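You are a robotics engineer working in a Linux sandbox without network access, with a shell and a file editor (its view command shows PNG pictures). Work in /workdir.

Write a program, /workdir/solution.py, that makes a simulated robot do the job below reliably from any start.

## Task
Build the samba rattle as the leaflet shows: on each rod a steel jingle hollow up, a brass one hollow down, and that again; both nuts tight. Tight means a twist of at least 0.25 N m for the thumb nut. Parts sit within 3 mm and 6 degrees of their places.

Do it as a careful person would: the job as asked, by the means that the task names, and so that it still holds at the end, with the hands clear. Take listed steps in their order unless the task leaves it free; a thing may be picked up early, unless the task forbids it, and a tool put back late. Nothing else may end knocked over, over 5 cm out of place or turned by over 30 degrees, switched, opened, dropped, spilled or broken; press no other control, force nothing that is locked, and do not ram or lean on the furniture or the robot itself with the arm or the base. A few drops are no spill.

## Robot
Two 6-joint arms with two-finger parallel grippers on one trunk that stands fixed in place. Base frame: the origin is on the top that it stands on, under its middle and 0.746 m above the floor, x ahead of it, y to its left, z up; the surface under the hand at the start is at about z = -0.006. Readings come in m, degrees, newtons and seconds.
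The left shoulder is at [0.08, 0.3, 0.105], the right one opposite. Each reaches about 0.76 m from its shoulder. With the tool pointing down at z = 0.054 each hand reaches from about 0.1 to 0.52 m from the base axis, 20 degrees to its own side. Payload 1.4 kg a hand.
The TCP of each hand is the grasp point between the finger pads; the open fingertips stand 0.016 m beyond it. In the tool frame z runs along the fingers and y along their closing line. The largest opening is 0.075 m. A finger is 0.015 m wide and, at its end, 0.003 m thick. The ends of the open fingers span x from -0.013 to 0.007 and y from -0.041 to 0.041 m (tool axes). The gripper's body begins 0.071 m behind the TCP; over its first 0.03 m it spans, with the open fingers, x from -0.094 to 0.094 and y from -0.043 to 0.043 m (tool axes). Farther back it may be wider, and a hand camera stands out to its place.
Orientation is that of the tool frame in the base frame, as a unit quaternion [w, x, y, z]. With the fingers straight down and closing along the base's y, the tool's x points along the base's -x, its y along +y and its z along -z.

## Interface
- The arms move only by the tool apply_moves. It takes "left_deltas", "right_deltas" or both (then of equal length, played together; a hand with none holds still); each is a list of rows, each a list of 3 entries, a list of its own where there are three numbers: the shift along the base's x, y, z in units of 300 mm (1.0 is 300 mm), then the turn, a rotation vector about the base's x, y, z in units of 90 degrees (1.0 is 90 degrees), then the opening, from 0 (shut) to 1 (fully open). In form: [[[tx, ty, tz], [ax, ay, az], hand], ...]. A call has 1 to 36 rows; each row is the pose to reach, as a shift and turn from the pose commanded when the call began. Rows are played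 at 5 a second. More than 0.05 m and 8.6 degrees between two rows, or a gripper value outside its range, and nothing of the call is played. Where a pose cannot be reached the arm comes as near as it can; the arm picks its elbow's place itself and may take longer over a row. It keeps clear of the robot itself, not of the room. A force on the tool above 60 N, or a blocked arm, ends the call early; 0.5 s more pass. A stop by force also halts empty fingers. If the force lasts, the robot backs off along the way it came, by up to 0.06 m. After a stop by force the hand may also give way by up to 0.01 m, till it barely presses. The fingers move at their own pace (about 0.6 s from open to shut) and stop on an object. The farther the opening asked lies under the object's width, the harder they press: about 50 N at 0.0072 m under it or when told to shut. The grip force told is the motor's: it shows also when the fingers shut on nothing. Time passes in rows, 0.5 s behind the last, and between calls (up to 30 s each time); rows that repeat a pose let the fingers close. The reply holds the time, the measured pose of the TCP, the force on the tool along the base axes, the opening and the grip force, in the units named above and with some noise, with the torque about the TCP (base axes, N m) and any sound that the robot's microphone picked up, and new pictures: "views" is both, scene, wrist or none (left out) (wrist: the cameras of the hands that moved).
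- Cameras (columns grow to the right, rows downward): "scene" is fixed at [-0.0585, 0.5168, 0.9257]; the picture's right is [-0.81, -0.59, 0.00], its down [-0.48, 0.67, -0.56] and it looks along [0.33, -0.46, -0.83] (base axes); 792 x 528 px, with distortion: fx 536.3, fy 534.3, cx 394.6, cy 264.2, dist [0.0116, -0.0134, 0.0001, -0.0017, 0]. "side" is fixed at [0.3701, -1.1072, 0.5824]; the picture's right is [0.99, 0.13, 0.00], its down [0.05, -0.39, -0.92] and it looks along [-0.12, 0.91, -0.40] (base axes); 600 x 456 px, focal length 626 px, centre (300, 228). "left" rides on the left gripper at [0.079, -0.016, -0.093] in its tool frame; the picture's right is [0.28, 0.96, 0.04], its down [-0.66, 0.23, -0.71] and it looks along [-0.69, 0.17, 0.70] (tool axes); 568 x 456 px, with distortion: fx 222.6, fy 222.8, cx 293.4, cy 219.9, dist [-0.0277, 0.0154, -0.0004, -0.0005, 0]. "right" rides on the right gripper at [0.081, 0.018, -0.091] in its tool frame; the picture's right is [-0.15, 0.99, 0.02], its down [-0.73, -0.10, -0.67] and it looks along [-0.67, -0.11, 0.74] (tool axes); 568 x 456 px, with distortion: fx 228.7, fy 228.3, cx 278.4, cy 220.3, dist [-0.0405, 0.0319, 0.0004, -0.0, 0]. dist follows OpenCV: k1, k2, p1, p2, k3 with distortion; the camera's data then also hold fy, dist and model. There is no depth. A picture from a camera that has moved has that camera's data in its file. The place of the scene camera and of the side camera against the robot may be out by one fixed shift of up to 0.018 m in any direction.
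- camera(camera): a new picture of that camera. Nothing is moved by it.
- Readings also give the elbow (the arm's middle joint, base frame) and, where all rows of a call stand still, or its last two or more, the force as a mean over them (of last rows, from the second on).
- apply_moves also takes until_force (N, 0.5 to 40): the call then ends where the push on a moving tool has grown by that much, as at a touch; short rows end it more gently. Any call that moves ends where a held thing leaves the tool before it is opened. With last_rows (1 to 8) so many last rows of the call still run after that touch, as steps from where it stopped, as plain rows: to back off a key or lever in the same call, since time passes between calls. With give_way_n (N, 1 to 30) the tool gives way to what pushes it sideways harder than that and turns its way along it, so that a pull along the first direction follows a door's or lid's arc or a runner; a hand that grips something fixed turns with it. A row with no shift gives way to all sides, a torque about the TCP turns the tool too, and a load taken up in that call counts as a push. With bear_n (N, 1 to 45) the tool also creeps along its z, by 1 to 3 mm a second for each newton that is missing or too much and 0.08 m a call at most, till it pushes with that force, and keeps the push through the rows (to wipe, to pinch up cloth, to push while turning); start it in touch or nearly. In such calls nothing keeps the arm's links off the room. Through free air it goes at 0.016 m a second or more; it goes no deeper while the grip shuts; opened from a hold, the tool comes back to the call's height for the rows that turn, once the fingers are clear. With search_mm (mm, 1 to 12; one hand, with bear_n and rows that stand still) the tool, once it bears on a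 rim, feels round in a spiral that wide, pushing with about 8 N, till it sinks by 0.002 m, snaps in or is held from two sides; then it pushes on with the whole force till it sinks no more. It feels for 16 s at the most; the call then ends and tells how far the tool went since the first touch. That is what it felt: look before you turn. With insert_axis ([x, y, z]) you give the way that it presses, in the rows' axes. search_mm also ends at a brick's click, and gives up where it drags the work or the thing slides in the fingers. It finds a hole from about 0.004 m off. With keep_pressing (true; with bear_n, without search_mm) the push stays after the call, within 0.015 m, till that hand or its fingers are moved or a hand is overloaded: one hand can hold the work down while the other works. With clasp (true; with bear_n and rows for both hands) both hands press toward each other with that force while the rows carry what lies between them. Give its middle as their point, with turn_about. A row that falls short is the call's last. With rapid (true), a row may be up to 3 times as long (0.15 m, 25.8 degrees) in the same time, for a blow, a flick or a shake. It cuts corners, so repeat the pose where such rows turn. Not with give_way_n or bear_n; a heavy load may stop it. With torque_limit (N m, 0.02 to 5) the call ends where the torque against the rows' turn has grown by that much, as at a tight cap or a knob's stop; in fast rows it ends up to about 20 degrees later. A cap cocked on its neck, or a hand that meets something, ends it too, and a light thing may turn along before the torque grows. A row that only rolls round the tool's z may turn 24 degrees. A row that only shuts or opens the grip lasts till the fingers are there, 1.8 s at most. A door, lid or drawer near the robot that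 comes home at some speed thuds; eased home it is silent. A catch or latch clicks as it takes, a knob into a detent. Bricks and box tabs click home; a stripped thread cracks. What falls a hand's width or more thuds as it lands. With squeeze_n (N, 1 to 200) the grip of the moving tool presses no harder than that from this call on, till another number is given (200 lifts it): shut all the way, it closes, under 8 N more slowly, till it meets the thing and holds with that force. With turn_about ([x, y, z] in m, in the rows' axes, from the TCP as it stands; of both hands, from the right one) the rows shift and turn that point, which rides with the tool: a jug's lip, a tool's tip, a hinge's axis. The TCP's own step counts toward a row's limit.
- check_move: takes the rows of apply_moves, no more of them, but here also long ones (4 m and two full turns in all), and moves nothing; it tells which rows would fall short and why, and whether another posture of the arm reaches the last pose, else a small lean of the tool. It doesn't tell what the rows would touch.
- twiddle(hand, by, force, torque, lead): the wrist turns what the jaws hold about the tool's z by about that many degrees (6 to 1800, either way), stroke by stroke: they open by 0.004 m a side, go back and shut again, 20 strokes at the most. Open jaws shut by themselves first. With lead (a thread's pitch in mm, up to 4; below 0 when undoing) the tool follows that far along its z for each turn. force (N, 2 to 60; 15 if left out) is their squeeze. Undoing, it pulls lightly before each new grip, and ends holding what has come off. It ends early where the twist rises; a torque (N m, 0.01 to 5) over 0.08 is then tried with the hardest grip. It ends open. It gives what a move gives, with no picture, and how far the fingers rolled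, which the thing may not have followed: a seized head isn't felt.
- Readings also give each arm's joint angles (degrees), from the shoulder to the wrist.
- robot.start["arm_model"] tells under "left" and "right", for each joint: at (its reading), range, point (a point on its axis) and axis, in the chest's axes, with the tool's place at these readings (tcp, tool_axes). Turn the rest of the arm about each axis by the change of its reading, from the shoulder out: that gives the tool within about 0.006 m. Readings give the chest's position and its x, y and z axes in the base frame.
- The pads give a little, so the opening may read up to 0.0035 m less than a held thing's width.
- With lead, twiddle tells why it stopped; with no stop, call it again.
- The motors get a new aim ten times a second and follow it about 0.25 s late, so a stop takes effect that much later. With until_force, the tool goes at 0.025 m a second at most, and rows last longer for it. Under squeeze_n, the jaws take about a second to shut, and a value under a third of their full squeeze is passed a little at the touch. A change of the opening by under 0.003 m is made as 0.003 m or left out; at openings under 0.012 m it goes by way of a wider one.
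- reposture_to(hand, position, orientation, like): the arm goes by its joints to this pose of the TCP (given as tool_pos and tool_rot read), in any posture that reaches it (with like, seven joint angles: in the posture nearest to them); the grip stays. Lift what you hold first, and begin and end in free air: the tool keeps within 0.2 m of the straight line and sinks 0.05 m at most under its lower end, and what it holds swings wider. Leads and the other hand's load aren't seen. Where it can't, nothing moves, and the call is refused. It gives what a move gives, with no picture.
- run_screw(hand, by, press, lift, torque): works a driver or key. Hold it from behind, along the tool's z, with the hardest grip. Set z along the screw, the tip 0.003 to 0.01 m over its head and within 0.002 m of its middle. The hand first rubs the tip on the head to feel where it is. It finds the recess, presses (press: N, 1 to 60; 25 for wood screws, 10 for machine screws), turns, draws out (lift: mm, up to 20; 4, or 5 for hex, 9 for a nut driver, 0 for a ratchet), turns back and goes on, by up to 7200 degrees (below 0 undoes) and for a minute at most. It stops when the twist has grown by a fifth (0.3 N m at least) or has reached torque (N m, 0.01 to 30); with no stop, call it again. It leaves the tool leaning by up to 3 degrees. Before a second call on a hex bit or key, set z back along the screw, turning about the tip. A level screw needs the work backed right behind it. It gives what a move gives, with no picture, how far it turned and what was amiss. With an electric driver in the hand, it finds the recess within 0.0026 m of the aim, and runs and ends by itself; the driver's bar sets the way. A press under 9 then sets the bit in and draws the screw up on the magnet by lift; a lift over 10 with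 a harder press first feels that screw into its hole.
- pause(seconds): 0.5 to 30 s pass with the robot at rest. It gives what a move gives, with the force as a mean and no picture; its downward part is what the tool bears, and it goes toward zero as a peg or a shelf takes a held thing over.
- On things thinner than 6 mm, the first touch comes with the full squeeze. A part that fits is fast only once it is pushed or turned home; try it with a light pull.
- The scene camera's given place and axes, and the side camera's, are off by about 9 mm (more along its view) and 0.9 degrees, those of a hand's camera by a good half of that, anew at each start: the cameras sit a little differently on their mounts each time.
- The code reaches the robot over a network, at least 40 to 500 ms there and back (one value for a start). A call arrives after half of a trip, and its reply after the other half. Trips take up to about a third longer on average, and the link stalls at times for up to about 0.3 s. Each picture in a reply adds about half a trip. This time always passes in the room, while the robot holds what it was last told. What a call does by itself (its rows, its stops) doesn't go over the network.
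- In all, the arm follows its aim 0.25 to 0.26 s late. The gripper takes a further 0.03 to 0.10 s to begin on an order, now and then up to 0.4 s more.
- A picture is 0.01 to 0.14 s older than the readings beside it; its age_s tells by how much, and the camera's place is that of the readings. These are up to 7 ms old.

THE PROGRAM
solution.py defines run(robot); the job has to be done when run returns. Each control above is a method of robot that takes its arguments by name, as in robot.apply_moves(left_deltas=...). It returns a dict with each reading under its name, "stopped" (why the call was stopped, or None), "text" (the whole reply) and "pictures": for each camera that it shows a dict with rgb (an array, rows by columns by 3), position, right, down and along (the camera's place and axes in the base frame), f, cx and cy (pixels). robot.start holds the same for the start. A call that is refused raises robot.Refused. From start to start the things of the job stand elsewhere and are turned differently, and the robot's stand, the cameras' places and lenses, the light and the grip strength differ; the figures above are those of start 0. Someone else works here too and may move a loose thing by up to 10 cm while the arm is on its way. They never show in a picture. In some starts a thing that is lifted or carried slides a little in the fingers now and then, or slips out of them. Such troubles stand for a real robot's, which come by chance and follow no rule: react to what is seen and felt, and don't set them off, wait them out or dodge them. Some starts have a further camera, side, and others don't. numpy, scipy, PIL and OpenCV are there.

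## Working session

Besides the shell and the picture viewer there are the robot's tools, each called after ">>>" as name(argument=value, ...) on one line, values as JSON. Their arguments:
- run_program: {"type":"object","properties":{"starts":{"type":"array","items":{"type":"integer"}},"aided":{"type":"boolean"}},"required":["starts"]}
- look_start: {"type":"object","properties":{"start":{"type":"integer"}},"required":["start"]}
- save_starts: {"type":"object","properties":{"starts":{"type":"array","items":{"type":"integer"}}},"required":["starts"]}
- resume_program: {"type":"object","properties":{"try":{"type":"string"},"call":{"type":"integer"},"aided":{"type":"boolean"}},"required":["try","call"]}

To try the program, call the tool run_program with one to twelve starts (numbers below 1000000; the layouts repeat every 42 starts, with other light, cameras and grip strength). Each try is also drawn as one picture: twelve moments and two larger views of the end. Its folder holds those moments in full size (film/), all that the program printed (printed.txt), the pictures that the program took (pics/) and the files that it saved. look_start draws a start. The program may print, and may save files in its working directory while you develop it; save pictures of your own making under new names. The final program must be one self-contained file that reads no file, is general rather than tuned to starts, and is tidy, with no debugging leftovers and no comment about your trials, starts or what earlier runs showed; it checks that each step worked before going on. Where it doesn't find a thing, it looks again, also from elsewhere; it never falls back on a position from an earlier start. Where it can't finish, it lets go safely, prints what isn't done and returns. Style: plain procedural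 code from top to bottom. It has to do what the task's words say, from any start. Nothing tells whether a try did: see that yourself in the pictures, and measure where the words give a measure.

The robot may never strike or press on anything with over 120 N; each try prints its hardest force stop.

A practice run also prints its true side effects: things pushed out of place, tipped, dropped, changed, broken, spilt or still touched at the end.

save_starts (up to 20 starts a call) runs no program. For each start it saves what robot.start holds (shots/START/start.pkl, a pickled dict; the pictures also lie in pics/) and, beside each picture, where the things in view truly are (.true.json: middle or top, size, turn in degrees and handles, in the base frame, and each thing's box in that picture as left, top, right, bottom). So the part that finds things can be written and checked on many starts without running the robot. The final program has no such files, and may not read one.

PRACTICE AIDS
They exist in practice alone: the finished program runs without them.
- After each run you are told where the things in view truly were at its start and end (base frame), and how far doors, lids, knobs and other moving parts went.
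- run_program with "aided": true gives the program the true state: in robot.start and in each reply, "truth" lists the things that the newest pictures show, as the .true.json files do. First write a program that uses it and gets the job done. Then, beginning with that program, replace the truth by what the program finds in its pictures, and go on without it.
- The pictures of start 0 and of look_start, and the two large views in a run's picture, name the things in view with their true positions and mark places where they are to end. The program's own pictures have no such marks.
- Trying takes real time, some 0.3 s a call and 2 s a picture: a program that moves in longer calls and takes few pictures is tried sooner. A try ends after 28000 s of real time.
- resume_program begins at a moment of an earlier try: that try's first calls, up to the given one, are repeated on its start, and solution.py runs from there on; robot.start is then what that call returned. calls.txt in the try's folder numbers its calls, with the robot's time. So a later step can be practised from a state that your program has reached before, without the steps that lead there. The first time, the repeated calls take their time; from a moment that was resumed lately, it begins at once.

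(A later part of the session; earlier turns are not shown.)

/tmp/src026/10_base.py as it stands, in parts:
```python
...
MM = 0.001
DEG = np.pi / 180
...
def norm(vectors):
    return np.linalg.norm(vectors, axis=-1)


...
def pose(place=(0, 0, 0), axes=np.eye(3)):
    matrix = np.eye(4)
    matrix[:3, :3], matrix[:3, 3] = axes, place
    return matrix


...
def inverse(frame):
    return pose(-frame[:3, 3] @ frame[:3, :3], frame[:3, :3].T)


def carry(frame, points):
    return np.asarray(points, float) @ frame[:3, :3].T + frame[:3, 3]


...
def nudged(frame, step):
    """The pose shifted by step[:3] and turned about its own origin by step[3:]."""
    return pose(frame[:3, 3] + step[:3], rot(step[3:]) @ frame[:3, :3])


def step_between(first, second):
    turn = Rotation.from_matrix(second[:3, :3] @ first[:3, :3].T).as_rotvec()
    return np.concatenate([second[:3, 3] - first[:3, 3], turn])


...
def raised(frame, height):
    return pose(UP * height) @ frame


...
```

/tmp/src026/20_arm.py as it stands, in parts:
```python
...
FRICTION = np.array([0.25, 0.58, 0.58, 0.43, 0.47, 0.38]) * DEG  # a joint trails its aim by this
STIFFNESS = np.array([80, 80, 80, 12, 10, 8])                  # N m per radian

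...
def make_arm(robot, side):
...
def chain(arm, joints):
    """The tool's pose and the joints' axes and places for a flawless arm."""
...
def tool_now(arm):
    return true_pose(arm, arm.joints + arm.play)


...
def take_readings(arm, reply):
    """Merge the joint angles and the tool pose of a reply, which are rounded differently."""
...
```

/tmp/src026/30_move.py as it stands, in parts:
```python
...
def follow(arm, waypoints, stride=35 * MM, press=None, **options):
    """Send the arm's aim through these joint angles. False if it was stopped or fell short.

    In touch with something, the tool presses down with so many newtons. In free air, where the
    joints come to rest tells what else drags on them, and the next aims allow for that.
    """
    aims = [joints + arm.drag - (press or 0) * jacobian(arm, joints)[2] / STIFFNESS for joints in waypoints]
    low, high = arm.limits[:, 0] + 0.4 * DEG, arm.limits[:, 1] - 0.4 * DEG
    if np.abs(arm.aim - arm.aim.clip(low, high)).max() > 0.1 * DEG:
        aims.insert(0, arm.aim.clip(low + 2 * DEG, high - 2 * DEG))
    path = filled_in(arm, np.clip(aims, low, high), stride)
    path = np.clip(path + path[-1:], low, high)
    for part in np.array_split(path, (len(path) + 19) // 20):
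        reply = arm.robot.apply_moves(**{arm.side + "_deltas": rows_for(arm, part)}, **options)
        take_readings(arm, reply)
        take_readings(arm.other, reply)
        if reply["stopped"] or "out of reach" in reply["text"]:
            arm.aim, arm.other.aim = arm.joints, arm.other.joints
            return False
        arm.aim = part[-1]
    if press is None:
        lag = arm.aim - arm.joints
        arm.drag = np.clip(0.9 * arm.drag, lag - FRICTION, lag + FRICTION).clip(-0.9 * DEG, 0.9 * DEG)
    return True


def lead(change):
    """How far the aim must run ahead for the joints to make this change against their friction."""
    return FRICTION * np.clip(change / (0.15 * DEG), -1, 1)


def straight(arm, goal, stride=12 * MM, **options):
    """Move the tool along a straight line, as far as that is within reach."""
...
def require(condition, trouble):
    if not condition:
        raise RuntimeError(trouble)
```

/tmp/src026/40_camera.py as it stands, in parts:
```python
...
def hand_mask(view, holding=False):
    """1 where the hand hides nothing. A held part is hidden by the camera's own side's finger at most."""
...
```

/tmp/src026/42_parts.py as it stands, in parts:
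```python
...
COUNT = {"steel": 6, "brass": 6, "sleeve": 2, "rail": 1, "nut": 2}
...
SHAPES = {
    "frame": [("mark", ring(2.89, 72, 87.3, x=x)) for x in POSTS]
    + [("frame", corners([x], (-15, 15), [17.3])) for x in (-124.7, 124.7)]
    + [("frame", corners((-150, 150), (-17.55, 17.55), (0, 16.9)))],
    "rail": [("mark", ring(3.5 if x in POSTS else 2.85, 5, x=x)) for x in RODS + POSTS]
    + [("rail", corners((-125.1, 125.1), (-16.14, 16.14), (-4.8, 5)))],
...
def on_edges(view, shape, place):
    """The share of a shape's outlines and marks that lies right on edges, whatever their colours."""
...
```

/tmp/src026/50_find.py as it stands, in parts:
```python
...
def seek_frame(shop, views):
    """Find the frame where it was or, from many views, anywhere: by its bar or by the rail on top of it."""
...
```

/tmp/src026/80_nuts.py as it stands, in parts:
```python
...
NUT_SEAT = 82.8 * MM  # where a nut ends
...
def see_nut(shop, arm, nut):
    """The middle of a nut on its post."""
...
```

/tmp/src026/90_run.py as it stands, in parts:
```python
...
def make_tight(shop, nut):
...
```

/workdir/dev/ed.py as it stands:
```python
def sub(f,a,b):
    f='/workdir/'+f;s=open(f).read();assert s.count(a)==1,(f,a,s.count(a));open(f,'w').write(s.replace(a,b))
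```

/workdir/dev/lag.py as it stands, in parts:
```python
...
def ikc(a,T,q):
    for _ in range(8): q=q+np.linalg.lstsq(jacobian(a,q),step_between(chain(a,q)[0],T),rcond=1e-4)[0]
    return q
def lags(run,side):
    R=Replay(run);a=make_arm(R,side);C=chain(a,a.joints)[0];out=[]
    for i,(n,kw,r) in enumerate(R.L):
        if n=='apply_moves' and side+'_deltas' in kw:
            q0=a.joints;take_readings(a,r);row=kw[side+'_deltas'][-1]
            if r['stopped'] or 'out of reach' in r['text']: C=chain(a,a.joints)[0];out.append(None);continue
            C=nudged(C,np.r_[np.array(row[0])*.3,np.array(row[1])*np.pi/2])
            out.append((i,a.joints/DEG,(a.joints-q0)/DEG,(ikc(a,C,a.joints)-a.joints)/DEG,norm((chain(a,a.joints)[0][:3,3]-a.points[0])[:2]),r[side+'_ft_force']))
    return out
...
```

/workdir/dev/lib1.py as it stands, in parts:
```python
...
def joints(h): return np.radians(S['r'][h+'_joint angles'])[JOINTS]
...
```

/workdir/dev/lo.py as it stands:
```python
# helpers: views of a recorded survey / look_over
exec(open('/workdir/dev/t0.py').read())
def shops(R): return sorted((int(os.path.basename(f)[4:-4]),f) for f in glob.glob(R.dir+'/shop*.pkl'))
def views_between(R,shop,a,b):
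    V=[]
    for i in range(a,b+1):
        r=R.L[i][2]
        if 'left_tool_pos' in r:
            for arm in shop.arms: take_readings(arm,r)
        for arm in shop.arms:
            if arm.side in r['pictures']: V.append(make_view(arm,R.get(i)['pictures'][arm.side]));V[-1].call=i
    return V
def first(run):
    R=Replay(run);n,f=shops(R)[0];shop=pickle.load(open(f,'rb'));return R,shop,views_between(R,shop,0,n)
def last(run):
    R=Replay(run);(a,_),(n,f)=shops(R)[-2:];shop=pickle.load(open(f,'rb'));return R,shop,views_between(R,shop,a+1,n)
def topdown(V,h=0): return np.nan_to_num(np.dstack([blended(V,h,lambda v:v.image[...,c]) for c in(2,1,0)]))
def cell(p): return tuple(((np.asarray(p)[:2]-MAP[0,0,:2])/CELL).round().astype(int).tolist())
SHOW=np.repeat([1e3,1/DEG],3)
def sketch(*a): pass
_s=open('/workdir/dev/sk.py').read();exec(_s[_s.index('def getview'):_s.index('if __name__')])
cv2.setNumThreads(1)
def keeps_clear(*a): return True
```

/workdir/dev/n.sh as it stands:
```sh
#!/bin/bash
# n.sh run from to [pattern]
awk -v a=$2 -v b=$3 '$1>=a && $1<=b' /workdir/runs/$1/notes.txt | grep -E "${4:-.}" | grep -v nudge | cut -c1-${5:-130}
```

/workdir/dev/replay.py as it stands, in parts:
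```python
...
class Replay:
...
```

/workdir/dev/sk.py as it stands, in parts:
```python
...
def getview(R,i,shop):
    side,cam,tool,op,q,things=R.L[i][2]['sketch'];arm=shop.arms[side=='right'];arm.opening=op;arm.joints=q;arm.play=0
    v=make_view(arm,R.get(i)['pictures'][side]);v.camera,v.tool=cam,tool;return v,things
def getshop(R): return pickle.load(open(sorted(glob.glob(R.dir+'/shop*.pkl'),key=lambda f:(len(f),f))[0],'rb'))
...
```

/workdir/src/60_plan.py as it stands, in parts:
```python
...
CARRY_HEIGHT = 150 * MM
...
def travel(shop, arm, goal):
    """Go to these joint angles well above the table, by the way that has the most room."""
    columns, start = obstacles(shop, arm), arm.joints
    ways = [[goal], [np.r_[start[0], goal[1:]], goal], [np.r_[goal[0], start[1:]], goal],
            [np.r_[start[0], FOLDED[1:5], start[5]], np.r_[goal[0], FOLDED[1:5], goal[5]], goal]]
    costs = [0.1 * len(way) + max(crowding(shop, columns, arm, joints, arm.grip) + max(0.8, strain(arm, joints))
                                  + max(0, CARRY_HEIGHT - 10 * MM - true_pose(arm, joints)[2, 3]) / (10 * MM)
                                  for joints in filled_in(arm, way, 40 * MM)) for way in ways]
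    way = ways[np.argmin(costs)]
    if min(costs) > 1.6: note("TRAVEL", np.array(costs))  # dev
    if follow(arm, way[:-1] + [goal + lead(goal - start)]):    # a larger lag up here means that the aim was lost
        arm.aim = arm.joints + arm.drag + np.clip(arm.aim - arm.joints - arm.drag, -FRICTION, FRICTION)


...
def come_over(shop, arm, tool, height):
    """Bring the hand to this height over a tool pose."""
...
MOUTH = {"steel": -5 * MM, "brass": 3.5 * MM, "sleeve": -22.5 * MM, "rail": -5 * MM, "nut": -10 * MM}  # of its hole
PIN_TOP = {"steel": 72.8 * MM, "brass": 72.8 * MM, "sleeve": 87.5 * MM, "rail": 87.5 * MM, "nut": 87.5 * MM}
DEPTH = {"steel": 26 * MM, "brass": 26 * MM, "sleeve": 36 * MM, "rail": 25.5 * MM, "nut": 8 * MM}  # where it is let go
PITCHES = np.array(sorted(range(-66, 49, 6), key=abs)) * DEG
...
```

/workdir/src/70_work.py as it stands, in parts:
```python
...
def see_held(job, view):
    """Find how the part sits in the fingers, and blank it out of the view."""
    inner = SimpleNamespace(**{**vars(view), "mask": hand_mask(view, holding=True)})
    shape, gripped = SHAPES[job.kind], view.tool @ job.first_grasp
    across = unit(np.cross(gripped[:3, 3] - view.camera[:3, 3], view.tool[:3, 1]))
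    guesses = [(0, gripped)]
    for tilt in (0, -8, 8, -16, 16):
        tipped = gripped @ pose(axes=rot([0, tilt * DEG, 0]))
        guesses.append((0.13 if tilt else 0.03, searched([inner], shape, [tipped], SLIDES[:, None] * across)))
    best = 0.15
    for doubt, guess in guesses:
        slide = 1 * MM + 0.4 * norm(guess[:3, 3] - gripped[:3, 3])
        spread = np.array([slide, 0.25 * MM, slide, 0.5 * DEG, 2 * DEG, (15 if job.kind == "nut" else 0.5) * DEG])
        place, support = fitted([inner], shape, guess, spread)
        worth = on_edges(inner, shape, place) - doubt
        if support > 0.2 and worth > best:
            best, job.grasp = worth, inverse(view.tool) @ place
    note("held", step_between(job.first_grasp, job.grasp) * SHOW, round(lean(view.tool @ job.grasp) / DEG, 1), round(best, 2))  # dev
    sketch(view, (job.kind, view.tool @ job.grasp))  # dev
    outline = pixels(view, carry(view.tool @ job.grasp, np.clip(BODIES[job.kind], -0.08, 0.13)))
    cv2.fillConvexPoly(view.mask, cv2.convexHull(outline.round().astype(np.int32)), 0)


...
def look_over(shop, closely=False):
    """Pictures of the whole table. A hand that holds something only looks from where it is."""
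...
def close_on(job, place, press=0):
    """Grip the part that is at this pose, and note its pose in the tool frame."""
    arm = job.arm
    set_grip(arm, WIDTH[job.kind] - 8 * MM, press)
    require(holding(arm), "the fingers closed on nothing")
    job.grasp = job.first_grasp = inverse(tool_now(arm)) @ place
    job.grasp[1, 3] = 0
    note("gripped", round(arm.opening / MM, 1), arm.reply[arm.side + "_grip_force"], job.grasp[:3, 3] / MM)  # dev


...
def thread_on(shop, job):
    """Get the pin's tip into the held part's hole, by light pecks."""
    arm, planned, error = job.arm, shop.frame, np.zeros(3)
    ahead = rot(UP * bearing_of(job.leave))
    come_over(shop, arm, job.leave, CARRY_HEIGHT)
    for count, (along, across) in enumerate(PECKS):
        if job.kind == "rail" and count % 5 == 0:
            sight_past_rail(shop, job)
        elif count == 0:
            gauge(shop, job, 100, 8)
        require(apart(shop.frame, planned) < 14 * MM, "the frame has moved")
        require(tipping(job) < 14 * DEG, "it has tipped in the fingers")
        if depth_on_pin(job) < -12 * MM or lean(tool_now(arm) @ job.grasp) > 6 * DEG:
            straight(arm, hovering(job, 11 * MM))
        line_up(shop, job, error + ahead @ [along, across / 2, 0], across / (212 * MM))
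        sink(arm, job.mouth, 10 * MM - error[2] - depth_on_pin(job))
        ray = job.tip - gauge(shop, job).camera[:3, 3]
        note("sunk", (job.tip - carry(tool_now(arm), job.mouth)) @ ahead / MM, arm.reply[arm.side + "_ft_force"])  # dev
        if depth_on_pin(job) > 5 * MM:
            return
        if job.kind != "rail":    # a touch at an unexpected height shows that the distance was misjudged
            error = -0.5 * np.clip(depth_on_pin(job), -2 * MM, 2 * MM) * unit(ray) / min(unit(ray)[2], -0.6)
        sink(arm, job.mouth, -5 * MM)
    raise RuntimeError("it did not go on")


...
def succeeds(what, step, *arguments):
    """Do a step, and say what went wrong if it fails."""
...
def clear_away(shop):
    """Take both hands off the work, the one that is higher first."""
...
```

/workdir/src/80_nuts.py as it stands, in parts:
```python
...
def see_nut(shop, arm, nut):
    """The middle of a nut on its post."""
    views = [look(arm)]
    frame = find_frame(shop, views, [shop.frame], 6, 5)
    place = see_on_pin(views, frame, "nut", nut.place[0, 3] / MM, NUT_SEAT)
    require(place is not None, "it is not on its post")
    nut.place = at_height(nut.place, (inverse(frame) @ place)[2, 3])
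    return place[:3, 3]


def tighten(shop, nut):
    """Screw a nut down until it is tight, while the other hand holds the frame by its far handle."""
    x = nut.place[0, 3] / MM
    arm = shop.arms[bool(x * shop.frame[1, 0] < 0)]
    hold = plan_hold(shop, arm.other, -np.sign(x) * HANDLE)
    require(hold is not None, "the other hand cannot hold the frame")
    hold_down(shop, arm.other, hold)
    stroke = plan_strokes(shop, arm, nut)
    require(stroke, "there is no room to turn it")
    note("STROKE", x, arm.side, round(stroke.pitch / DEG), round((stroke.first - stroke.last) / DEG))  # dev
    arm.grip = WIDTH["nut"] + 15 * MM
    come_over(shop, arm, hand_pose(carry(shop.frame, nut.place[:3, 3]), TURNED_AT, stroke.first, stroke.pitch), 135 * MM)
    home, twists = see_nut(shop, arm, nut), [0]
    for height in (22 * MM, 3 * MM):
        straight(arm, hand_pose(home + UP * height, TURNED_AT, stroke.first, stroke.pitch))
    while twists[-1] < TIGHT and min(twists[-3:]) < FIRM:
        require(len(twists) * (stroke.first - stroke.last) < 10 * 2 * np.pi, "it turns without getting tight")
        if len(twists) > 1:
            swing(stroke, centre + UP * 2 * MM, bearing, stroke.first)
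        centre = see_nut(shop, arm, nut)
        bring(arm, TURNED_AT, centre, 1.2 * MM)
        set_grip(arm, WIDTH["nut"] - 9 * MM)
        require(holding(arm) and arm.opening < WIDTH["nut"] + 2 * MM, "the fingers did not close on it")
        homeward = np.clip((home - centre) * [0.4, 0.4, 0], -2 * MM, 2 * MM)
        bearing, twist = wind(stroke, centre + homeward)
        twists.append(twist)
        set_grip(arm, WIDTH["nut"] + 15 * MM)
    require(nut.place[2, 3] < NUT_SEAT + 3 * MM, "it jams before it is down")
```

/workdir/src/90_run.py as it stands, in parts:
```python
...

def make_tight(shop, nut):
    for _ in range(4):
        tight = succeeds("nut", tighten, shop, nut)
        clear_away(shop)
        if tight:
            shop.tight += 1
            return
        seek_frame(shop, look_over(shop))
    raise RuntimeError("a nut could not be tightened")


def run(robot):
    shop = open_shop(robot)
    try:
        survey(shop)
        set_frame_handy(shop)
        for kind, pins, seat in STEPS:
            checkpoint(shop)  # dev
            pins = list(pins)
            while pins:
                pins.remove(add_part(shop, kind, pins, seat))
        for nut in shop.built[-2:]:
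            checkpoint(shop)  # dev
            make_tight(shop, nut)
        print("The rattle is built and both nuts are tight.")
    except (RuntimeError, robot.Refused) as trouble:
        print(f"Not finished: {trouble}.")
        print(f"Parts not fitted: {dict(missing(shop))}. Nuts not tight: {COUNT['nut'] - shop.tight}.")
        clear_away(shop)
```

```bash
cd /workdir; cat > /tmp/t.py <<'E'
__name__='x';exec(open('/workdir/dev/lag.py').read())
np.set_printoptions(precision=2,suppress=True,linewidth=200)
for side,rng in (('right',range(384,440)),('left',range(990,1008))):
    for l in lags('026_start128',side):
        if l and l[0] in rng: print(l[0],'moved',l[2][:4],'lag',l[3][:5],l[5])
E
python3 /tmp/t.py | tr -s ' '
```

```text
384 moved [ 0.32 -0.78 3.1 -2.27] lag [ 0.1 -0.53 1.27 -0.67 0.36] [2.8, 4.2, 2.8]
385 moved [-0.08 -0.21 0.69 0.09] lag [ 0.01 -0.51 -0.32 0.68 -0.24] [-0.4, 2.3, -0.5]
386 moved [-0.05 -0.05 0.02 -0.01] lag [-0.01 -0.79 0.25 -0.28 0.02] [2.0, 4.0, 1.1]
387 moved [ 0.03 0.05 -0.06 0.08] lag [-0.08 -1.12 0.25 -0.49 -0.04] [0.5, 0.6, -0.4]
388 moved [-0.02 -0.16 0. -0.22] lag [-0.02 -1.2 0.11 -0.41 0.01] [1.0, 2.4, -0.7]
390 moved [-0.06 0.2 0.41 -0.41] lag [ 0.02 1.1 -0.33 0.34 0.14] [-0.5, 0.0, 1.4]
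392 moved [-0.01 -0.47 -0.12 0.18] lag [-0.03 -1.31 0.17 -0.25 -0.06] [2.9, 3.8, 1.5]
394 moved [-0.01 -0.22 -0.05 0.87] lag [-0.03 -1.24 0.09 0.06 -0.28] [0.9, 1.9, 0.0]
395 moved [ 0.02 -0.11 0.3 -0.69] lag [-0.06 -0.56 -0.31 -0.09 -0.01] [1.6, 2.8, 0.0]
396 moved [-0.02 -0.12 0.29 -0.02] lag [-0.01 -0.48 -0.35 0.49 0.07] [2.3, 5.1, 1.1]
397 moved [ 0.08 0.02 0.01 -0.18] lag [-0.11 -0.56 -0.11 -0.31 -0.11] [0.8, 1.1, -0.2]
399 moved [ 0.02 1.12 -0.01 -0.11] lag [-0.05 0.49 -0.11 0.14 0.12] [-2.5, -3.7, -1.4]
401 moved [ 0.01 -0.35 -0.13 0.09] lag [-0.03 -1.27 -0.02 -0.06 -0.05] [0.8, 2.0, -1.0]
402 moved [ 0.24 -8.18 12.73 -11.48] lag [ 0.14 -1.05 0.52 -0.62 0.22] [3.5, 6.9, 1.2]
404 moved [-0.02 0.13 0.4 -0.73] lag [-0.01 0.81 -0.44 -0.27 -0.36] [-1.0, -2.8, 0.4]
405 moved [ 0.08 0.48 -0.01 -0.3 ] lag [-0.1 0.89 -0.06 -0.39 -0.16] [-0.6, -2.6, -1.3]
406 moved [ 0. -0.01 0.04 0.03] lag [-0.02 0.32 -0.14 0.42 0.02] [1.1, 0.5, 1.4]
407 moved [-0.01 0. -0.03 0.29] lag [-0. 0.28 -0.11 0.31 0.07] [-1.0, 0.0, -0.1]
409 moved [-0.27 0.85 -0.81 -0.63] lag [-0.15 0.8 -0.27 -0.35 0.02] [-1.5, -1.5, -0.3]
410 moved [ 0.16 0.05 -0.11 0.12] lag [-0.17 0.96 -0.07 0.85 -0.04] [-0.7, -2.0, 1.2]
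411 moved [-0.11 0.34 -0.6 0.67] lag [0.1 0.82 0.41 0.8 0.16] [-2.3, -5.7, -0.9]
412 moved [ 0.01 0.16 -0.37 0.45] lag [-0.02 0.94 0.19 0.9 0.49] [-2.3, -2.5, -0.5]
413 moved [-0. -0.01 -0. 0. ] lag [-0.01 1.17 -0.2 1.35 0.59] [-0.5, -1.5, 0.6]
414 moved [-0. 0. 0.01 0.01] lag [-0. 1.38 -0.23 1.54 0.65] [0.4, -0.7, 1.2]
415 moved [ 0.05 0.19 -0.34 0.35] lag [-0.05 1.4 0.11 1.18 0.66] [-0.8, -3.3, 0.2]
416 moved [-0.07 0.29 -0.49 0.43] lag [0.06 1.32 0.23 1.08 0.41] [-3.7, -5.2, -1.5]
418 moved [ 0.25 -0.65 1. -1.04] lag [0.07 0.02 1.19 0.12 0.27] [2.6, 2.9, 3.9]
419 moved [-0.16 -0.26 0.62 -0.6 ] lag [-0.18 0.13 1.36 0.81 -0.34] [1.2, 3.3, 3.8]
420 moved [ 0.09 -0.01 0.11 -0.09] lag [-0. 1.06 1.26 1.51 0.05] [1.3, 2.1, 5.6]
421 moved [-0.02 -0.21 0.47 -0.43] lag [-0.13 1.29 0.79 2.12 -0.03] [-0.4, -1.6, 4.5]
422 moved [ 0.01 0.42 -0.83 0.78] lag [-0.1 1.22 0.36 1.33 -0.11] [-1.8, -3.6, 0.7]
423 moved [-0.11 -0.09 0.09 -0.03] lag [-0. 0.34 1.35 1.36 -0.01] [2.0, 2.2, 3.9]
424 moved [ 0.2 -0.11 0.18 -0.18] lag [-0.02 0.73 1.35 1.54 -0.06] [0.4, 0.7, 4.4]
425 moved [-0.28 -0.15 0.38 -0.33] lag [-0.07 1.22 0.97 1.87 0.02] [-0.4, -1.3, 3.9]
427 moved [ 0.24 -0.88 1.58 -1.64] lag [0.17 0.19 1.27 0.84 0.29] [2.4, 3.3, 3.9]
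428 moved [-0.2 -0.17 0.52 -0.5 ] lag [-0.01 1.28 0.85 2.11 0.04] [-1.0, -1.8, 4.1]
429 moved [ 0.22 -0.01 -0.08 0.06] lag [ 0.11 1.58 -0.33 2.14 0.23] [-0.7, -1.5, 2.4]
430 moved [-0.15 0.13 -0.23 0.28] lag [-0.1 1.61 -0.3 1.87 -0.12] [-1.2, -1.8, 1.4]
431 moved [ 0.16 0.04 -0.01 -0.04] lag [-0. 1.56 0.38 1.91 -0.02] [-0.3, -0.3, 2.6]
432 moved [-0.16 -0.03 0.01 0.03] lag [-0.11 1.46 0.35 1.88 -0.03] [-0.8, -0.6, 3.9]
433 moved [ 0.11 0.14 -0.3 0.28] lag [ 0.03 1.42 0.59 1.6 -0.04] [-0.5, -0.1, 2.2]
434 moved [-0.18 0. -0. -0. ] lag [0.03 0.87 0.96 1.6 0.1 ] [0.0, -0.4, 1.3]
435 moved [ -0.14 1.15 -10.73 11.28] lag [-0.13 0.64 -0.47 0.29 -0.09] [-2.0, -3.0, -1.7]
436 moved [ 0.12 2.39 -10.18 9.13] lag [ 0.04 1.03 -1.48 1.01 -0.04] [-1.3, -4.4, -2.2]
438 moved [-41.64 -26.46 26.22 14.11] lag [-0.1 -1.09 0.8 0.31 -0.12] [-0.3, -0.3, -2.5]
439 moved [-37.91 -27. 26.42 12.37] lag [-0.33 -0.37 0.37 0.44 -0.28] [1.8, -0.1, 1.2]
994 moved [ 40.72 47.09 -44.12 -3.2 ] lag [ 0.01 0.7 -0.59 4.22 0.71] [-5.1, 1.1, -2.5]
995 moved [-0.01 -1.09 18.71 -9.58] lag [ 0.03 -0.81 0.4 -0.37 0.59] [2.5, -1.3, 0.2]
997 moved [ 0.08 -0.19 2.36 -4.26] lag [ 0.02 -0.69 0.21 -0.31 -0.08] [1.6, -0.9, 0.0]
998 moved [-0.2 1.57 -3.06 3.12] lag [ 0.01 1.05 -0.82 0.39 0.06] [-3.7, 1.0, -1.1]
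999 moved [ 0.15 1.05 -1.12 0.17] lag [ 0.13 0.67 -0.12 -0.61 0.23] [-1.8, 1.0, -0.4]
1000 moved [ 0.02 0.01 0.62 -0.17] lag [ 0.04 -0.55 0.47 -0.44 -0.05] [0.3, 0.3, 1.2]
1001 moved [-0.16 -0.01 -0.06 0.13] lag [ 0.16 -0.93 0.47 -0.55 -0.04] [1.5, -0.4, 0.8]
1002 moved [ 0.18 -0.39 0.18 -0.22] lag [ 0.19 -0.92 0.46 -0.32 0.08] [3.3, -2.0, 1.0]
1003 moved [-0.11 0. 0.12 0.03] lag [ 0.12 -0.31 -0.23 -0.35 -0.11] [0.8, -1.0, -0.5]
1004 moved [ 0.17 -0. -0.08 0.11] lag [ 0.14 -0.28 -0.61 -0.43 0.2 ] [-0.1, 1.1, -1.6]
1005 moved [-0.13 -0. -0.03 -0.04] lag [-0.02 -0.24 -0.23 -0.41 0.11] [0.7, -0.1, -0.1]
1006 moved [-0.1 0.01 0.06 1.71] lag [ 0.05 -0.26 0.02 0.05 0.14] [0.3, -0.4, 0.2]
1007 moved [ 0.07 -0.68 -9.05 9.21] lag [-0.07 0.84 -1.29 2.98 0.06] [-2.4, 0.5, -1.5]
```

```bash
cd /workdir; cat > /tmp/t.py <<'E'
__name__='x';exec(open('/workdir/dev/lag.py').read())
np.set_printoptions(precision=1,suppress=True,linewidth=200)
def lags(run,side):
    R=Replay(run);a=make_arm(R,side);C=chain(a,a.joints)[0];out=[]
    for i,(n,kw,r) in enumerate(R.L):
        if n=='apply_moves':
            take_readings(a,r)
            if r['stopped'] or 'out of reach' in r['text']: C=chain(a,a.joints)[0];continue
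            if side+'_deltas' in kw:
                row=kw[side+'_deltas'][-1]
                C=nudged(C,np.r_[np.array(row[0])*.3,np.array(row[1])*np.pi/2])
                out.append((i,a.joints/DEG,(ikc(a,C,a.joints)-a.joints)/DEG,r[side+'_tool_pos'][2],r[side+'_torque'],step_between(chain(a,a.joints)[0],C)*np.repeat([1e3,1/DEG],3)))
    return out
n=0
for d in sorted(glob.glob('/workdir/runs/02[356]*')):
  for side in('left','right'):
    L=lags(os.path.basename(d),side);last=-9
    for k,l in enumerate(L[:-3]):
        if l[3]>0.135 and np.abs(l[2]).max()>2.2:
            if k-last>2: print(d[-12:],side[0],l[0],l[1].round(),'lag',l[2],'tq',l[4],'then',np.abs(L[k+1][2]).max().round(1),np.abs(L[k+3][2]).max().round(1))
            last=k
E
python3 /tmp/t.py | tr -s ' ' > /tmp/o; wc -l /tmp/o; head -50 /tmp/o
```

```text
45 /tmp/o
/023_start19 l 776 [-21. -16. 104. 85. 90. -1.] lag [ 1.1 -0.8 0.6 -0.5 1.2 2.3] tq [-0.03, 0.01, -0.05] then 1.1 2.3
/023_start19 l 780 [-20. -11. 103. 76. 90. 19.] lag [ 0.9 -1. 1. -1.1 0.9 2.3] tq [0.01, 0.08, -0.06] then 2.3 1.6
/023_start19 r 598 [52. 40. 45. 78. 97. 29.] lag [-0. 0.4 -2.6 2. -0.5 -0.3] tq [-0.01, -0.01, -0.03] then 1.6 0.7
/023_start23 l 307 [ 34. 27. 84. 85. 127. -55.] lag [ 0.1 -0.8 -1.2 3.5 0.6 -0. ] tq [-0.09, -0.14, 0.0] then 3.4 1.2
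/023_start23 r 137 [50. 42. 41. 84. 91. -3.] lag [ 0.2 1.8 -2.6 1.7 0.2 -0. ] tq [0.04, 0.0, 0.0] then 0.5 1.6
/023_start26 l 148 [-20. -10. 99. 85. 81. 110.] lag [ 0.1 1.2 -2.4 1.5 -0.4 0.8] tq [0.05, -0.04, -0.03] then 2.7 0.5
/023_start26 l 205 [-1. -0. 89. 85. 90. -0.] lag [ 0.5 1.1 -2.4 0.7 0.9 -0.5] tq [-0.03, 0.01, -0.01] then 2.2 2.5
/023_start26 l 210 [-20. -10. 98. 85. 82. 110.] lag [ 0.1 1. -2.5 1.9 -0.4 0.9] tq [0.06, -0.03, 0.0] then 2.2 0.6
/023_start26 l 226 [ 24. 3. 82. 80. 89. -25.] lag [ 0.3 1.3 -3.1 1.3 0.9 0.5] tq [-0.04, 0.04, -0.01] then 2.3 2.0
/023_start26 l 267 [-0. 0. 88. 84. 90. -1.] lag [ 0.1 1.1 -2.5 0.9 0.7 -0.8] tq [-0.04, 0.01, 0.0] then 2.2 2.5
/023_start26 l 272 [-20. -10. 98. 85. 82. 110.] lag [ 0.2 1.1 -2.5 1.9 -0.3 0.7] tq [0.01, -0.03, -0.02] then 2.6 0.9
/023_start26 l 340 [-0. -1. 90. 83. 90. 1.] lag [ 0.1 1.8 -2.9 2.4 0.4 0.1] tq [0.04, -0.01, -0.04] then 3.1 2.7
/023_start26 l 361 [ 24. 3. 82. 81. 88. -25.] lag [ 1.4 1.3 -2.4 1. 2.4 0.7] tq [-0.02, 0.04, -0.02] then 3.1 2.9
/023_start26 r 190 [-10. -4. 91. 85. 78. -86.] lag [-0.2 -1.7 2.3 -1.4 -0.2 0.8] tq [-0.04, 0.02, 0.03] then 1.6 1.3
/023_start26 r 314 [-10. -4. 91. 86. 78. -86.] lag [-0.1 -1.5 2.2 -1.4 -0.2 0.9] tq [-0.04, 0.02, 0.02] then 1.5 1.5
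/023_start29 r 440 [ 63. 44. 42. 67. 82. -16.] lag [ 0. -2.3 2.5 -1.7 -0.1 0.3] tq [-0.02, -0.03, -0.02] then 1.0 0.6
/023_start30 r 139 [56. 49. 32. 71. 93. 4.] lag [-0.1 2. -3.5 1.1 -0.5 -0.3] tq [-0.01, -0.04, -0.02] then 1.1 0.5
/025_start16 r 444 [-20. -11. 100. 84. 80. 109.] lag [ 0.6 0.9 -2.2 1.7 0.1 1.4] tq [-0.08, -0.03, 0.01] then 2.4 0.6
/025_start16 r 456 [ 15. -1. 90. 84. 105. -115.] lag [-0.6 1.1 -2.4 1.1 -0.4 -0.5] tq [0.04, 0.06, -0.02] then 0.9 1.3
/025_start16 r 556 [45. -6. 94. 84. 79. 96.] lag [ 0.7 1.2 -2.5 1.5 0.7 -0.1] tq [0.01, 0.02, -0.02] then 1.3 1.5
s/025_start2 l 380 [40. 26. 66. 83. 90. 4.] lag [-0.2 1.1 -1.3 2.8 -0.2 0. ] tq [-0.05, -0.13, 0.0] then 0.6 0.7
s/025_start2 l 703 [72. 34. 53. 84. 89. 5.] lag [-0.2 0.1 0. 2.4 0. -0.2] tq [-0.14, -0.04, -0.06] then 0.8 0.7
s/025_start2 l 731 [ 42. 26. 66. 83. 90. -10.] lag [-0.2 0.9 -1. 3.3 0. -0.1] tq [-0.16, -0.16, 0.01] then 0.8 0.5
/025_start23 l 101 [ 44. 51. 23. 79. 87. -11.] lag [ 0.9 -2.1 5.5 -2.8 -0.2 0.1] tq [0.01, 0.01, 0.05] then 3.4 0.8
026_start128 l 91 [48. 34. 54. 83. 90. -9.] lag [ 0.1 -1.3 0.1 3.7 0.4 0.2] tq [-0.2, -0.16, 0.0] then 1.1 0.8
026_start128 l 994 [ 21. 31. 60. 82. 96. -64.] lag [ 0. 0.7 -0.6 4.2 0.7 -0.5] tq [-0.12, -0.25, -0.01] then 0.8 1.0
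026_start128 l 1008 [ 21. 28. 64. 83. 97. -63.] lag [ 0.2 -0.2 -1.7 5.9 0.5 0.2] tq [-0.15, -0.3, -0.01] then 1.9 0.5
026_start128 l 1531 [51. 38. 46. 82. 91. 4.] lag [-0.4 1. -1.4 2.4 -0.5 -0.3] tq [-0.13, -0.11, 0.02] then 0.8 0.9
026_start128 r 380 [61. 40. 45. 64. 90. 2.] lag [-0.3 1.8 -2.4 0.9 -0.3 -0.2] tq [0.02, -0.01, 0.04] then 1.0 0.7
026_start131 r 464 [52. 51. 26. 80. 88. -1.] lag [-0.1 -0.9 2.7 -1.4 -0.2 -0.2] tq [0.0, -0.01, -0.01] then 1.5 0.5
026_start135 l 443 [52. 42. 40. 78. 90. -0.] lag [-0. 2.3 -3.5 1.6 -0.2 -0.1] tq [-0.04, -0.03, 0.02] then 1.3 0.5
026_start136 r 397 [-20. 34. 54. 78. 90. -0.] lag [-0.2 1.8 -2.7 0.7 0.1 -0.2] tq [0.01, -0.03, 0.01] then 1.0 1.2
026_start137 l 74 [43. 26. 66. 81. 89. -1.] lag [ 0.3 1.8 -2.4 0.6 -0.3 0.5] tq [0.05, 0.01, 0.0] then 0.6 1.0
026_start137 l 107 [ 49. 39. 48. 84. 89. -15.] lag [ 0.2 1.4 -2.3 1.2 0. -0.3] tq [0.0, 0.0, 0.0] then 0.9 0.9
026_start137 r 504 [ 57. 41. 43. 76. 85. -16.] lag [ 0.2 2.1 -3.5 1.5 -0.4 -0.2] tq [0.0, -0.01, 0.01] then 1.1 0.8
026_start137 r 833 [ 5. 41. 43. 76. 90. -1.] lag [ 0.2 1.5 -2.5 0.9 -0.2 -0.5] tq [0.02, 0.03, -0.04] then 0.7 0.8
026_start138 l 81 [-14. 49. 31. 81. 90. 2.] lag [ 0.1 1.7 -3.1 1.5 0.3 0.3] tq [-0.06, 0.02, -0.06] then 1.4 1.2
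026_start138 r 1091 [58. 44. 37. 79. 89. -1.] lag [ 0.2 2.1 -3.4 2.2 -0.2 0.3] tq [0.0, -0.01, 0.0] then 0.9 0.6
026_start138 r 1742 [57. 45. 38. 66. 90. -1.] lag [-0.2 1.7 -2.4 1.3 0.2 0.2] tq [0.06, -0.02, 0.01] then 1.1 1.0
026_start139 l 791 [ 69. 50. 33. 59. 110. 26.] lag [-0.1 2.4 -3.5 1. 0.3 0.1] tq [0.03, 0.0, -0.05] then 1.3 1.9
026_start139 l 825 [ 59. 53. 28. 61. 64. -29.] lag [ 0.2 1.9 -2.8 0.9 -0.4 -0.4] tq [0.06, 0.0, 0.02] then 0.6 1.1
026_start139 l 905 [ 59. 55. 27. 62. 64. -29.] lag [ 0.1 -1.6 3.8 -1.6 -0.1 -0.3] tq [-0.05, 0.02, 0.01] then 1.7 1.7
026_start139 r 1045 [ 15. 1. 86. 86. 105. -115.] lag [ 0.3 -1.5 2.8 -1.8 0.5 0.4] tq [0.0, 0.02, -0.02] then 2.5 1.3
026_start139 r 1116 [ 15. 2. 87. 86. 105. -115.] lag [ 0.3 -1.9 2.2 -1.3 0.6 0.1] tq [0.04, 0.0, -0.05] then 2.2 1.4
026_start139 r 1286 [47. 28. 64. 81. 88. -7.] lag [ 0.3 -1.7 2.6 -1.1 0.2 0.5] tq [-0.05, 0.02, -0.01] then 1.1 0.7
```

```bash
cd /workdir; sed -i '/^n=0/,$d' /tmp/t.py; cat >> /tmp/t.py <<'E'
from scipy.ndimage import median_filter
for d in sorted(glob.glob('/workdir/runs/01[5689]*')+glob.glob('/workdir/runs/02*'))[int(sys.argv[1])::2]:
  for side in('left','right'):
    try: L=lags(os.path.basename(d),side)
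    except Exception: continue
    if len(L)<30: continue
    m=np.abs(median_filter(np.array([l[2] for l in L]),(21,1))).max(1)*np.array([l[3]>0.13 for l in L])
    if m.max()>1.1: k=np.flatnonzero(m>1.1);print(d[-12:],side,len(k),L[k[0]][0],L[k[-1]][0],m.max().round(1))
E
python3 /tmp/t.py 0 & python3 /tmp/t.py 1; wait
```

```text
s/015_start2 right 2 494 496 1.1
/016_start14 right 2 899 900 1.4
/016_start30 left 10 1028 1045 1.3
s/016_start8 right 3 1072 1074 1.6
/018_start22 left 34 191 359 1.9
/019_start41 left 2 708 709 3.2
/019_start41 right 39 419 579 3.4
/023_start24 left 2 523 524 3.5
/023_start24 right 2 378 379 1.3
/023_start29 left 2 843 844 1.1
/023_start29 right 2 1136 1137 2.6
/025_start16 right 27 446 576 1.5
026_start128 right 2 2058 2059 2.8
026_start136 right 2 1244 1245 1.5
026_start141 left 2 1315 1316 2.6
s/015_start3 right 2 1380 1381 3.2
/016_start10 left 25 280 549 2.6
/016_start25 right 16 887 1077 1.5
s/016_start4 right 14 942 995 1.4
/019_start19 left 6 443 487 1.2
s/019_start9 left 36 1049 1150 2.3
s/019_start9 right 17 519 702 1.4
/023_start19 right 1 944 944 1.2
/023_start23 left 5 221 229 1.1
/023_start26 left 77 142 623 1.8
/023_start30 left 2 374 375 1.2
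026_start127 right 2 955 956 2.5
026_start137 left 2 1200 1201 3.5
026_start137 right 2 1061 1062 1.4
026_start139 left 2 905 1070 1.3
```

```bash
cd /workdir; dev/n.sh 026_start128 378 480 "held|grip|sunk|TROU" | tr -s ' '; python3 dev/sk.py 026_start128 3 2 160,80,420,300 389 391 400 403 417 426
```

```text
381 held [-1.02 0.14 0.32 0.13 -0.67 -0.03] 4.7 0.77
383 held [-1.1 -0.02 -0.44 0.02 -2.45 -0.01] 2.8 0.42
389 held [-1.04 -0.23 -0.77 -0.65 7.69 0.33] 7.7 0.37
391 held [-1.25 -0.08 -3.71 -0.41 0.14 0.16] 0.7 0.31
391 sunk [ 0.4 0.03 -2.69] [-0.5, 0.0, 1.4]
393 held [-1.25 -0.14 -0.56 -0.32 5.02 0.17] 4.8 0.39
398 held [-1.17 -0.16 -0.66 -0.39 5.15 0.2 ] 5.1 0.39
400 held [-1.4 -0.23 -0.47 -0.77 6.63 0.42] 7.6 0.4
400 sunk [-0.13 -0.35 4.8 ] [-2.5, -3.7, -1.4]
403 held [-1.05 -0.25 -0.84 -0.61 6.64 0.33] 0.5 0.37
408 held [-0.22 -0.06 -4.81 -0.24 0.41 0.1 ] 5.9 0.37
417 held [-0.81 -0.16 -4.01 -0.41 1.27 0.18] 4.4 0.36
426 held [-1.06 -0.19 -3.56 -0.48 2.52 0.26] 4.1 0.38
434 TROUBLE the hand does not get over the pin
470 held [-1.13 -0.2 -1.12 -0.56 7.66 0.3 ] 4.4 0.43
472 held [-0.74 -0.2 -1. -0.39 9.28 0.25] 3.0 0.3
```

View /tmp/a.png

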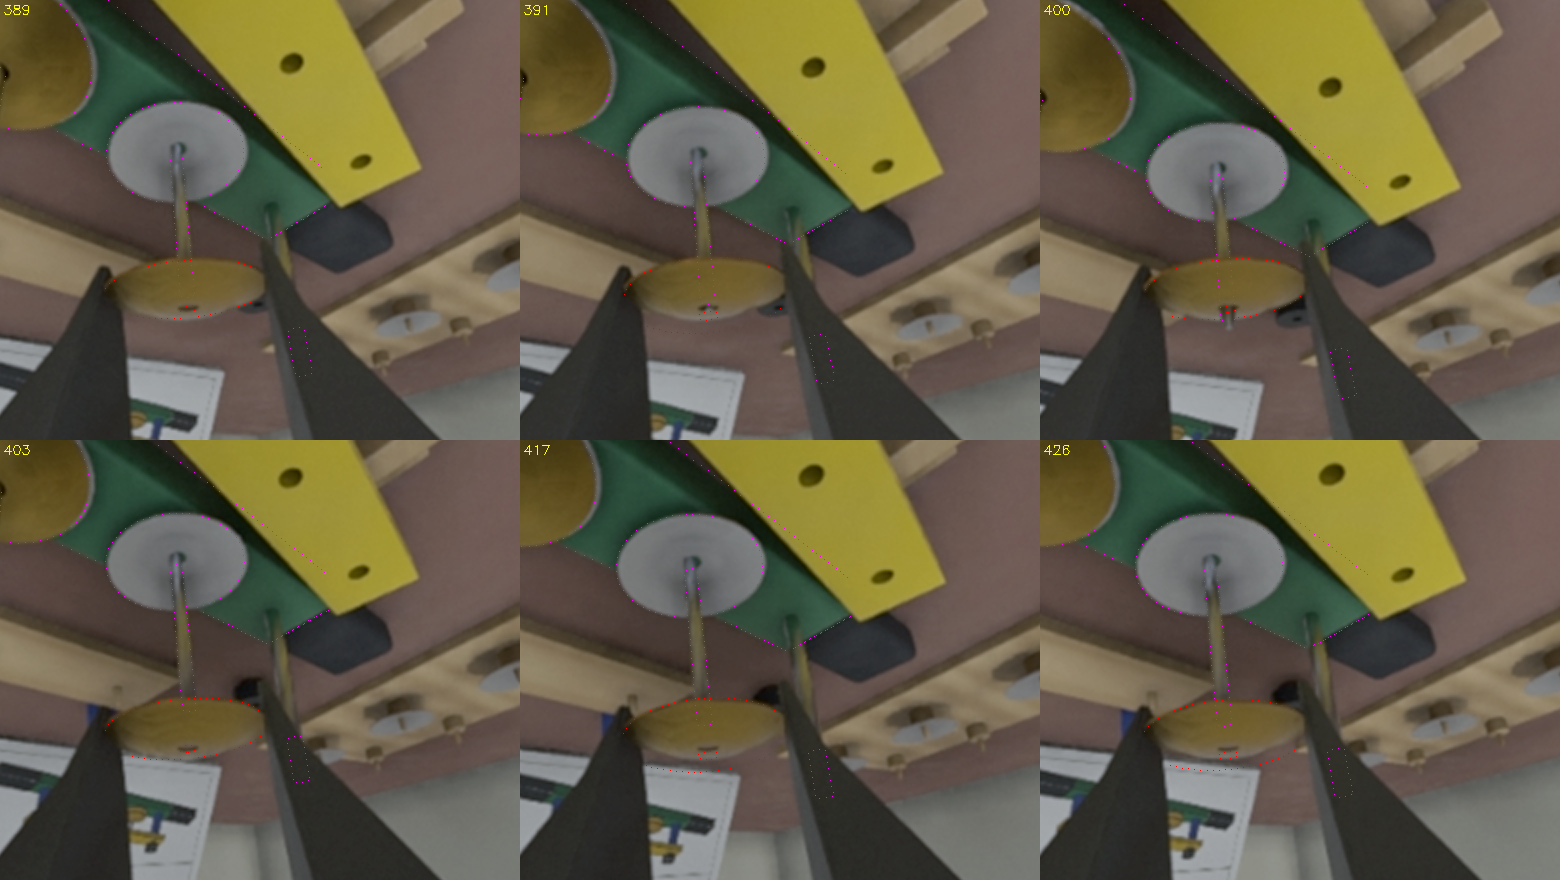

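```bash
cd /workdir; cat > dev/held_eval3.py <<'E'
exec(open('/workdir/dev/lo.py').read())
np.set_printoptions(precision=1,suppress=True,linewidth=220)
def jobs(run):
    blk=[]
    for l in list(open(f'/workdir/runs/{run}/notes.txt'))+['0 gripped']:
        w=l.split()
        if w[1]=='gripped':
            if blk: yield blk
            blk=[]
        if w[1]=='held': blk.append((int(w[0]),np.array(l.split('[')[1].split(']')[0].split(),float)/SHOW,float(w[-1])))
tot=[]
for d in sorted(sum([glob.glob(f'/workdir/runs/{p}*') for p in sys.argv[1:]],[])):
    run=os.path.basename(d);R=Replay(run);shop=getshop(R)
    for blk in jobs(run):
        old,new=[],[];G=None;orig=0;log=[]
        for i,st,score in blk:
            v,things=getview(R,i,shop);k,p=things[0];g=inverse(v.tool)@p;v.mask=hand_mask(v,True)
            now=on_edges(v,SHAPES[k],v.tool@G) if G is not None else 0
            if G is None or score>now+np.clip(0.5*(orig-now),0,0.15): G,orig=g,score
            old.append(carry(g,[0,0,MOUTH[k]]));new.append(carry(G,[0,0,MOUTH[k]]));log.append('%d/%d'%(score*100,now*100))
        old,new=np.array(old)/MM,np.array(new)/MM
        if len(old)<2: continue
        jo,jn=norm(np.diff(old,axis=0)),norm(np.diff(new,axis=0));tot.append(((jo>1).sum(),(jn>1).sum(),len(jo)))
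        if max(jo.max(),jn.max())>1.2: print(run[-3:],blk[0][0],k,'old',jo[:9],'new',jn[:9],' '.join(log[:10]))
print(np.sum(tot,0))
E
python3 dev/held_eval3.py 026 | tr -s ' '
```

```text
128 381 brass old [0.8 0.6 3.2 3.3 0.1 0.4 0.5 4.3 1. ] new [0. 1.1 0. 0. 0. 0. 0. 0. 0. ] 77/0 42/55 37/6 31/46 39/44 39/46 40/51 37/48 37/39 36/37
131 716 brass old [1.3 0.9 0.3 0.5] new [0. 0. 0. 0.] 71/0 55/61 60/58 46/56 60/59
136 608 brass old [0.5 1.3 0. 0.2 0.2] new [0. 1.3 0. 0.2 0. ] 74/0 69/66 69/6 69/67 69/68 64/64
137 505 brass old [0.2 0.8 1.5 0.1 1. ] new [0.2 0.8 1.5 0. 1. ] 70/0 70/57 54/14 57/39 55/60 62/60
138 1092 brass old [0.9 1.3 0.4 0.3 0.2 0.1 0.2 0. 0.1] new [0.9 0. 0.8 0. 0. 0. 0. 0. 0.2] 55/0 59/54 53/49 57/54 54/60 52/56 55/59 54/61 57/61 63/61
141 622 sleeve old [1.6 0. 0.2] new [1.6 0. 0.2] 70/0 77/60 76/75 77/76
[ 15 7 840]
```

```bash
cd /workdir && python3 - <<'E'
exec(open('dev/ed.py').read())
sub('src/60_plan.py','"rail": 87.5 * MM, "nut": 87.5 * MM}','"rail": 87.5 * MM, "nut": 89.3 * MM}')
sub('src/60_plan.py','"rail": 25.5 * MM, "nut": 8 * MM}  # where it is let go','"rail": 25.5 * MM, "nut": 10 * MM}  # when let go')
sub('src/60_plan.py','''    if follow(arm, way[:-1] + [goal + lead(goal - start)]):    # a larger lag up here means that the aim was lost
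        arm.aim = arm.joints + arm.drag + np.clip(arm.aim - arm.joints - arm.drag, -FRICTION, FRICTION)
''','''    follow(arm, way[:-1] + [goal + lead(goal - start)])
    correct_aim(arm)
''')
sub('src/30_move.py','''def lead(change):''','''def correct_aim(arm):
    """If a bent arm lags far behind with nothing pulling on it, the robot has changed its aim."""
    if arm.joints[2] > 60 * DEG and norm(arm.reply[arm.side + "_torque"]) < 0.12:
        arm.aim = arm.joints + arm.drag + np.clip(arm.aim - arm.joints - arm.drag, -FRICTION, FRICTION)


def lead(change):''')
sub('src/30_move.py','.clip(-0.9 * DEG, 0.9 * DEG)','.clip(-MOST_DRAG, MOST_DRAG)')
sub('src/20_arm.py','''STIFFNESS =''','''MOST_DRAG = np.array([0.9, 0.9, 0.9, 1.8, 1.8, 1.8]) * DEG     # and by this much more at worst
STIFFNESS =''')
sub('src/70_work.py','''    best = 0.15
    for doubt''','''    unmoved = on_edges(inner, shape, view.tool @ job.grasp)    # a clearer look before counts as long as it still fits
    best = max(0.15, unmoved + np.clip((job.clearness - unmoved) / 2, 0, 0.15))
    for doubt''')
sub('src/70_work.py','''            best, job.grasp = worth, inverse(view.tool) @ place''','''            best, job.clearness, job.grasp = worth, worth, inverse(view.tool) @ place''')
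sub('src/70_work.py','''    job.grasp[1, 3] = 0
''','''    job.grasp[1, 3] = job.clearness = 0
''')
sub('src/70_work.py','''    come_over(shop, arm, job.leave, CARRY_HEIGHT)
''','''    standing_back = np.clip(job.slant / DEG - 24, 0, 20) * 2.5 * MM    # or a pitched camera looks over the frame
    come_over(shop, arm, pose(-standing_back * ahead[:, 0]) @ job.leave, CARRY_HEIGHT)
''')
sub('src/80_nuts.py','''    require(nut.place[2, 3] < NUT_SEAT + 3 * MM, "it jams before it is down")''','''    straight(arm, raised(tool_now(arm), 30 * MM))
    see_nut(shop, arm, nut)
    require(nut.place[2, 3] < NUT_SEAT + 3 * MM, "it jams before it is down")''')
sub('src/80_nuts.py','[shop.frame], 6, 5)','[shop.frame], 8, 8)')
sub('src/90_run.py','''def make_tight(shop, nut):
    for _ in range(4):
        tight = succeeds("nut", tighten, shop, nut)
        clear_away(shop)
        if tight:
            shop.tight += 1
            return
        seek_frame(shop, look_over(shop))
    raise RuntimeError("a nut could not be tightened")
''','''def make_tight(shop, nut):
    """Tighten a nut, with a fresh look at the frame after each mishap."""
    for _ in range(4):
        tight = succeeds("nut", tighten, shop, nut)
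        clear_away(shop)
        if tight:
            shop.tight += 1
            return
        succeeds("frame", seek_frame, shop, look_over(shop))
''')
sub('src/90_run.py','''        print("The rattle is built''','''        require(shop.tight == COUNT["nut"], "a nut could not be tightened")
        print("The rattle is built''')
E
for s in 127 128 131 136 138; do grep "on pin" runs/026_start$s/notes.txt | tail -30 | sed 's/\[/[ /' | awk '{printf "%.1f ", $7}'; echo; done; grep -h wind runs/026_start1{28,36,39}/notes.txt | awk '$3>3 && $3<170' | tail -60 | awk '{printf "%s:%s/%s/%s ", $3,substr($4,1,1),$5,$6}'
```

```text
6.2 5.9 5.8 5.5 5.0 4.6 4.8 5.0 4.8 3.8 2.9 3.5 2.6 1.0 6.3 6.3 6.2 6.1 6.0 6.0 5.8 5.6 4.0 3.8 4.1 1.8 1.1 0.5 -0.1 -0.8 
0.7 0.1 7.6 7.3 6.4 5.8 6.0 5.6 5.2 4.3 3.9 3.0 3.0 2.2 1.5 2.0 7.7 7.7 9.0 5.0 4.8 4.8 4.9 3.4 3.4 4.0 2.5 1.1 -0.3 -0.5 
6.8 5.9 5.7 5.5 5.0 4.9 4.5 4.9 4.1 2.8 2.5 2.4 1.9 2.5 6.3 6.2 6.2 6.2 6.2 4.5 4.4 4.4 4.4 2.8 2.8 2.8 3.0 1.4 1.3 1.0 
-1.2 1.5 6.7 6.2 6.3 6.0 5.2 4.1 4.2 3.0 2.5 1.8 2.0 1.9 0.4 -0.1 6.3 6.8 6.6 6.5 5.6 4.6 3.7 2.7 2.4 2.1 1.2 0.2 -0.7 -1.6 
1.4 -0.1 5.9 6.0 6.9 5.6 4.6 4.4 5.1 4.1 2.4 2.7 3.2 1.3 1.8 1.5 5.1 4.6 4.8 4.0 4.1 4.2 4.0 3.0 2.0 1.2 0.7 0.1 -0.1 -0.9 
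33:T/3.8/0.41 36:T/3.9/0.42 39:T/4.4/0.46 10:F/169.6/-0.01 13:T/0.9/0.07 16:T/1.3/0.09 19:T/1.3/0.06 22:T/1.5/0.09 25:T/1.3/0.06 28:T/1.0/0.05 31:T/1.3/0.07 34:T/1.4/0.05 37:T/1.2/0.08 40:T/1.2/0.02 43:T/1.4/0.09 46:T/1.2/0.07 23:F/157.4/0.03 26:T/2.5/0.27 29:T/3.3/0.4 32:T/3.8/0.43 35:T/4.0/0.43 38:T/4.3/0.48 7:F/172.7/-0.03 10:T/0.5/0.02 13:T/1.2/0.03 16:T/1.2/0.01 19:T/1.3/0.06 22:T/0.8/0.09 25:T/0.9/0.05 28:T/0.8/0.03 31:T/0.7/0.08 34:T/1.1/0.09 37:T/0.9/0.06 40:T/0.7/0.1 43:T/0.9/0.04 6:F/174.3/0.03 9:T/0.6/0.12 12:T/0.7/0.1 15:T/1.0/0.07 18:T/0.7/0.06 21:T/0.6/0.12 24:T/0.9/0.13 27:T/0.8/0.08 30:T/0.6/0.08 33:T/0.7/0.11 36:T/0.6/0.13 39:T/0.7/0.1 42:T/0.8/0.13 12:F/168.5/0.02 15:T/1.7/0.25 18:T/1.9/0.31 21:T/2.1/0.32 24:T/2.7/0.45 27:T/2.6/0.3 30:T/3.1/0.43 33:T/3.2/0.41 36:T/3.2/0.51 92:F/87.6/0.12 95:T/2.5/0.32 98:T/4.5/0.64 
```

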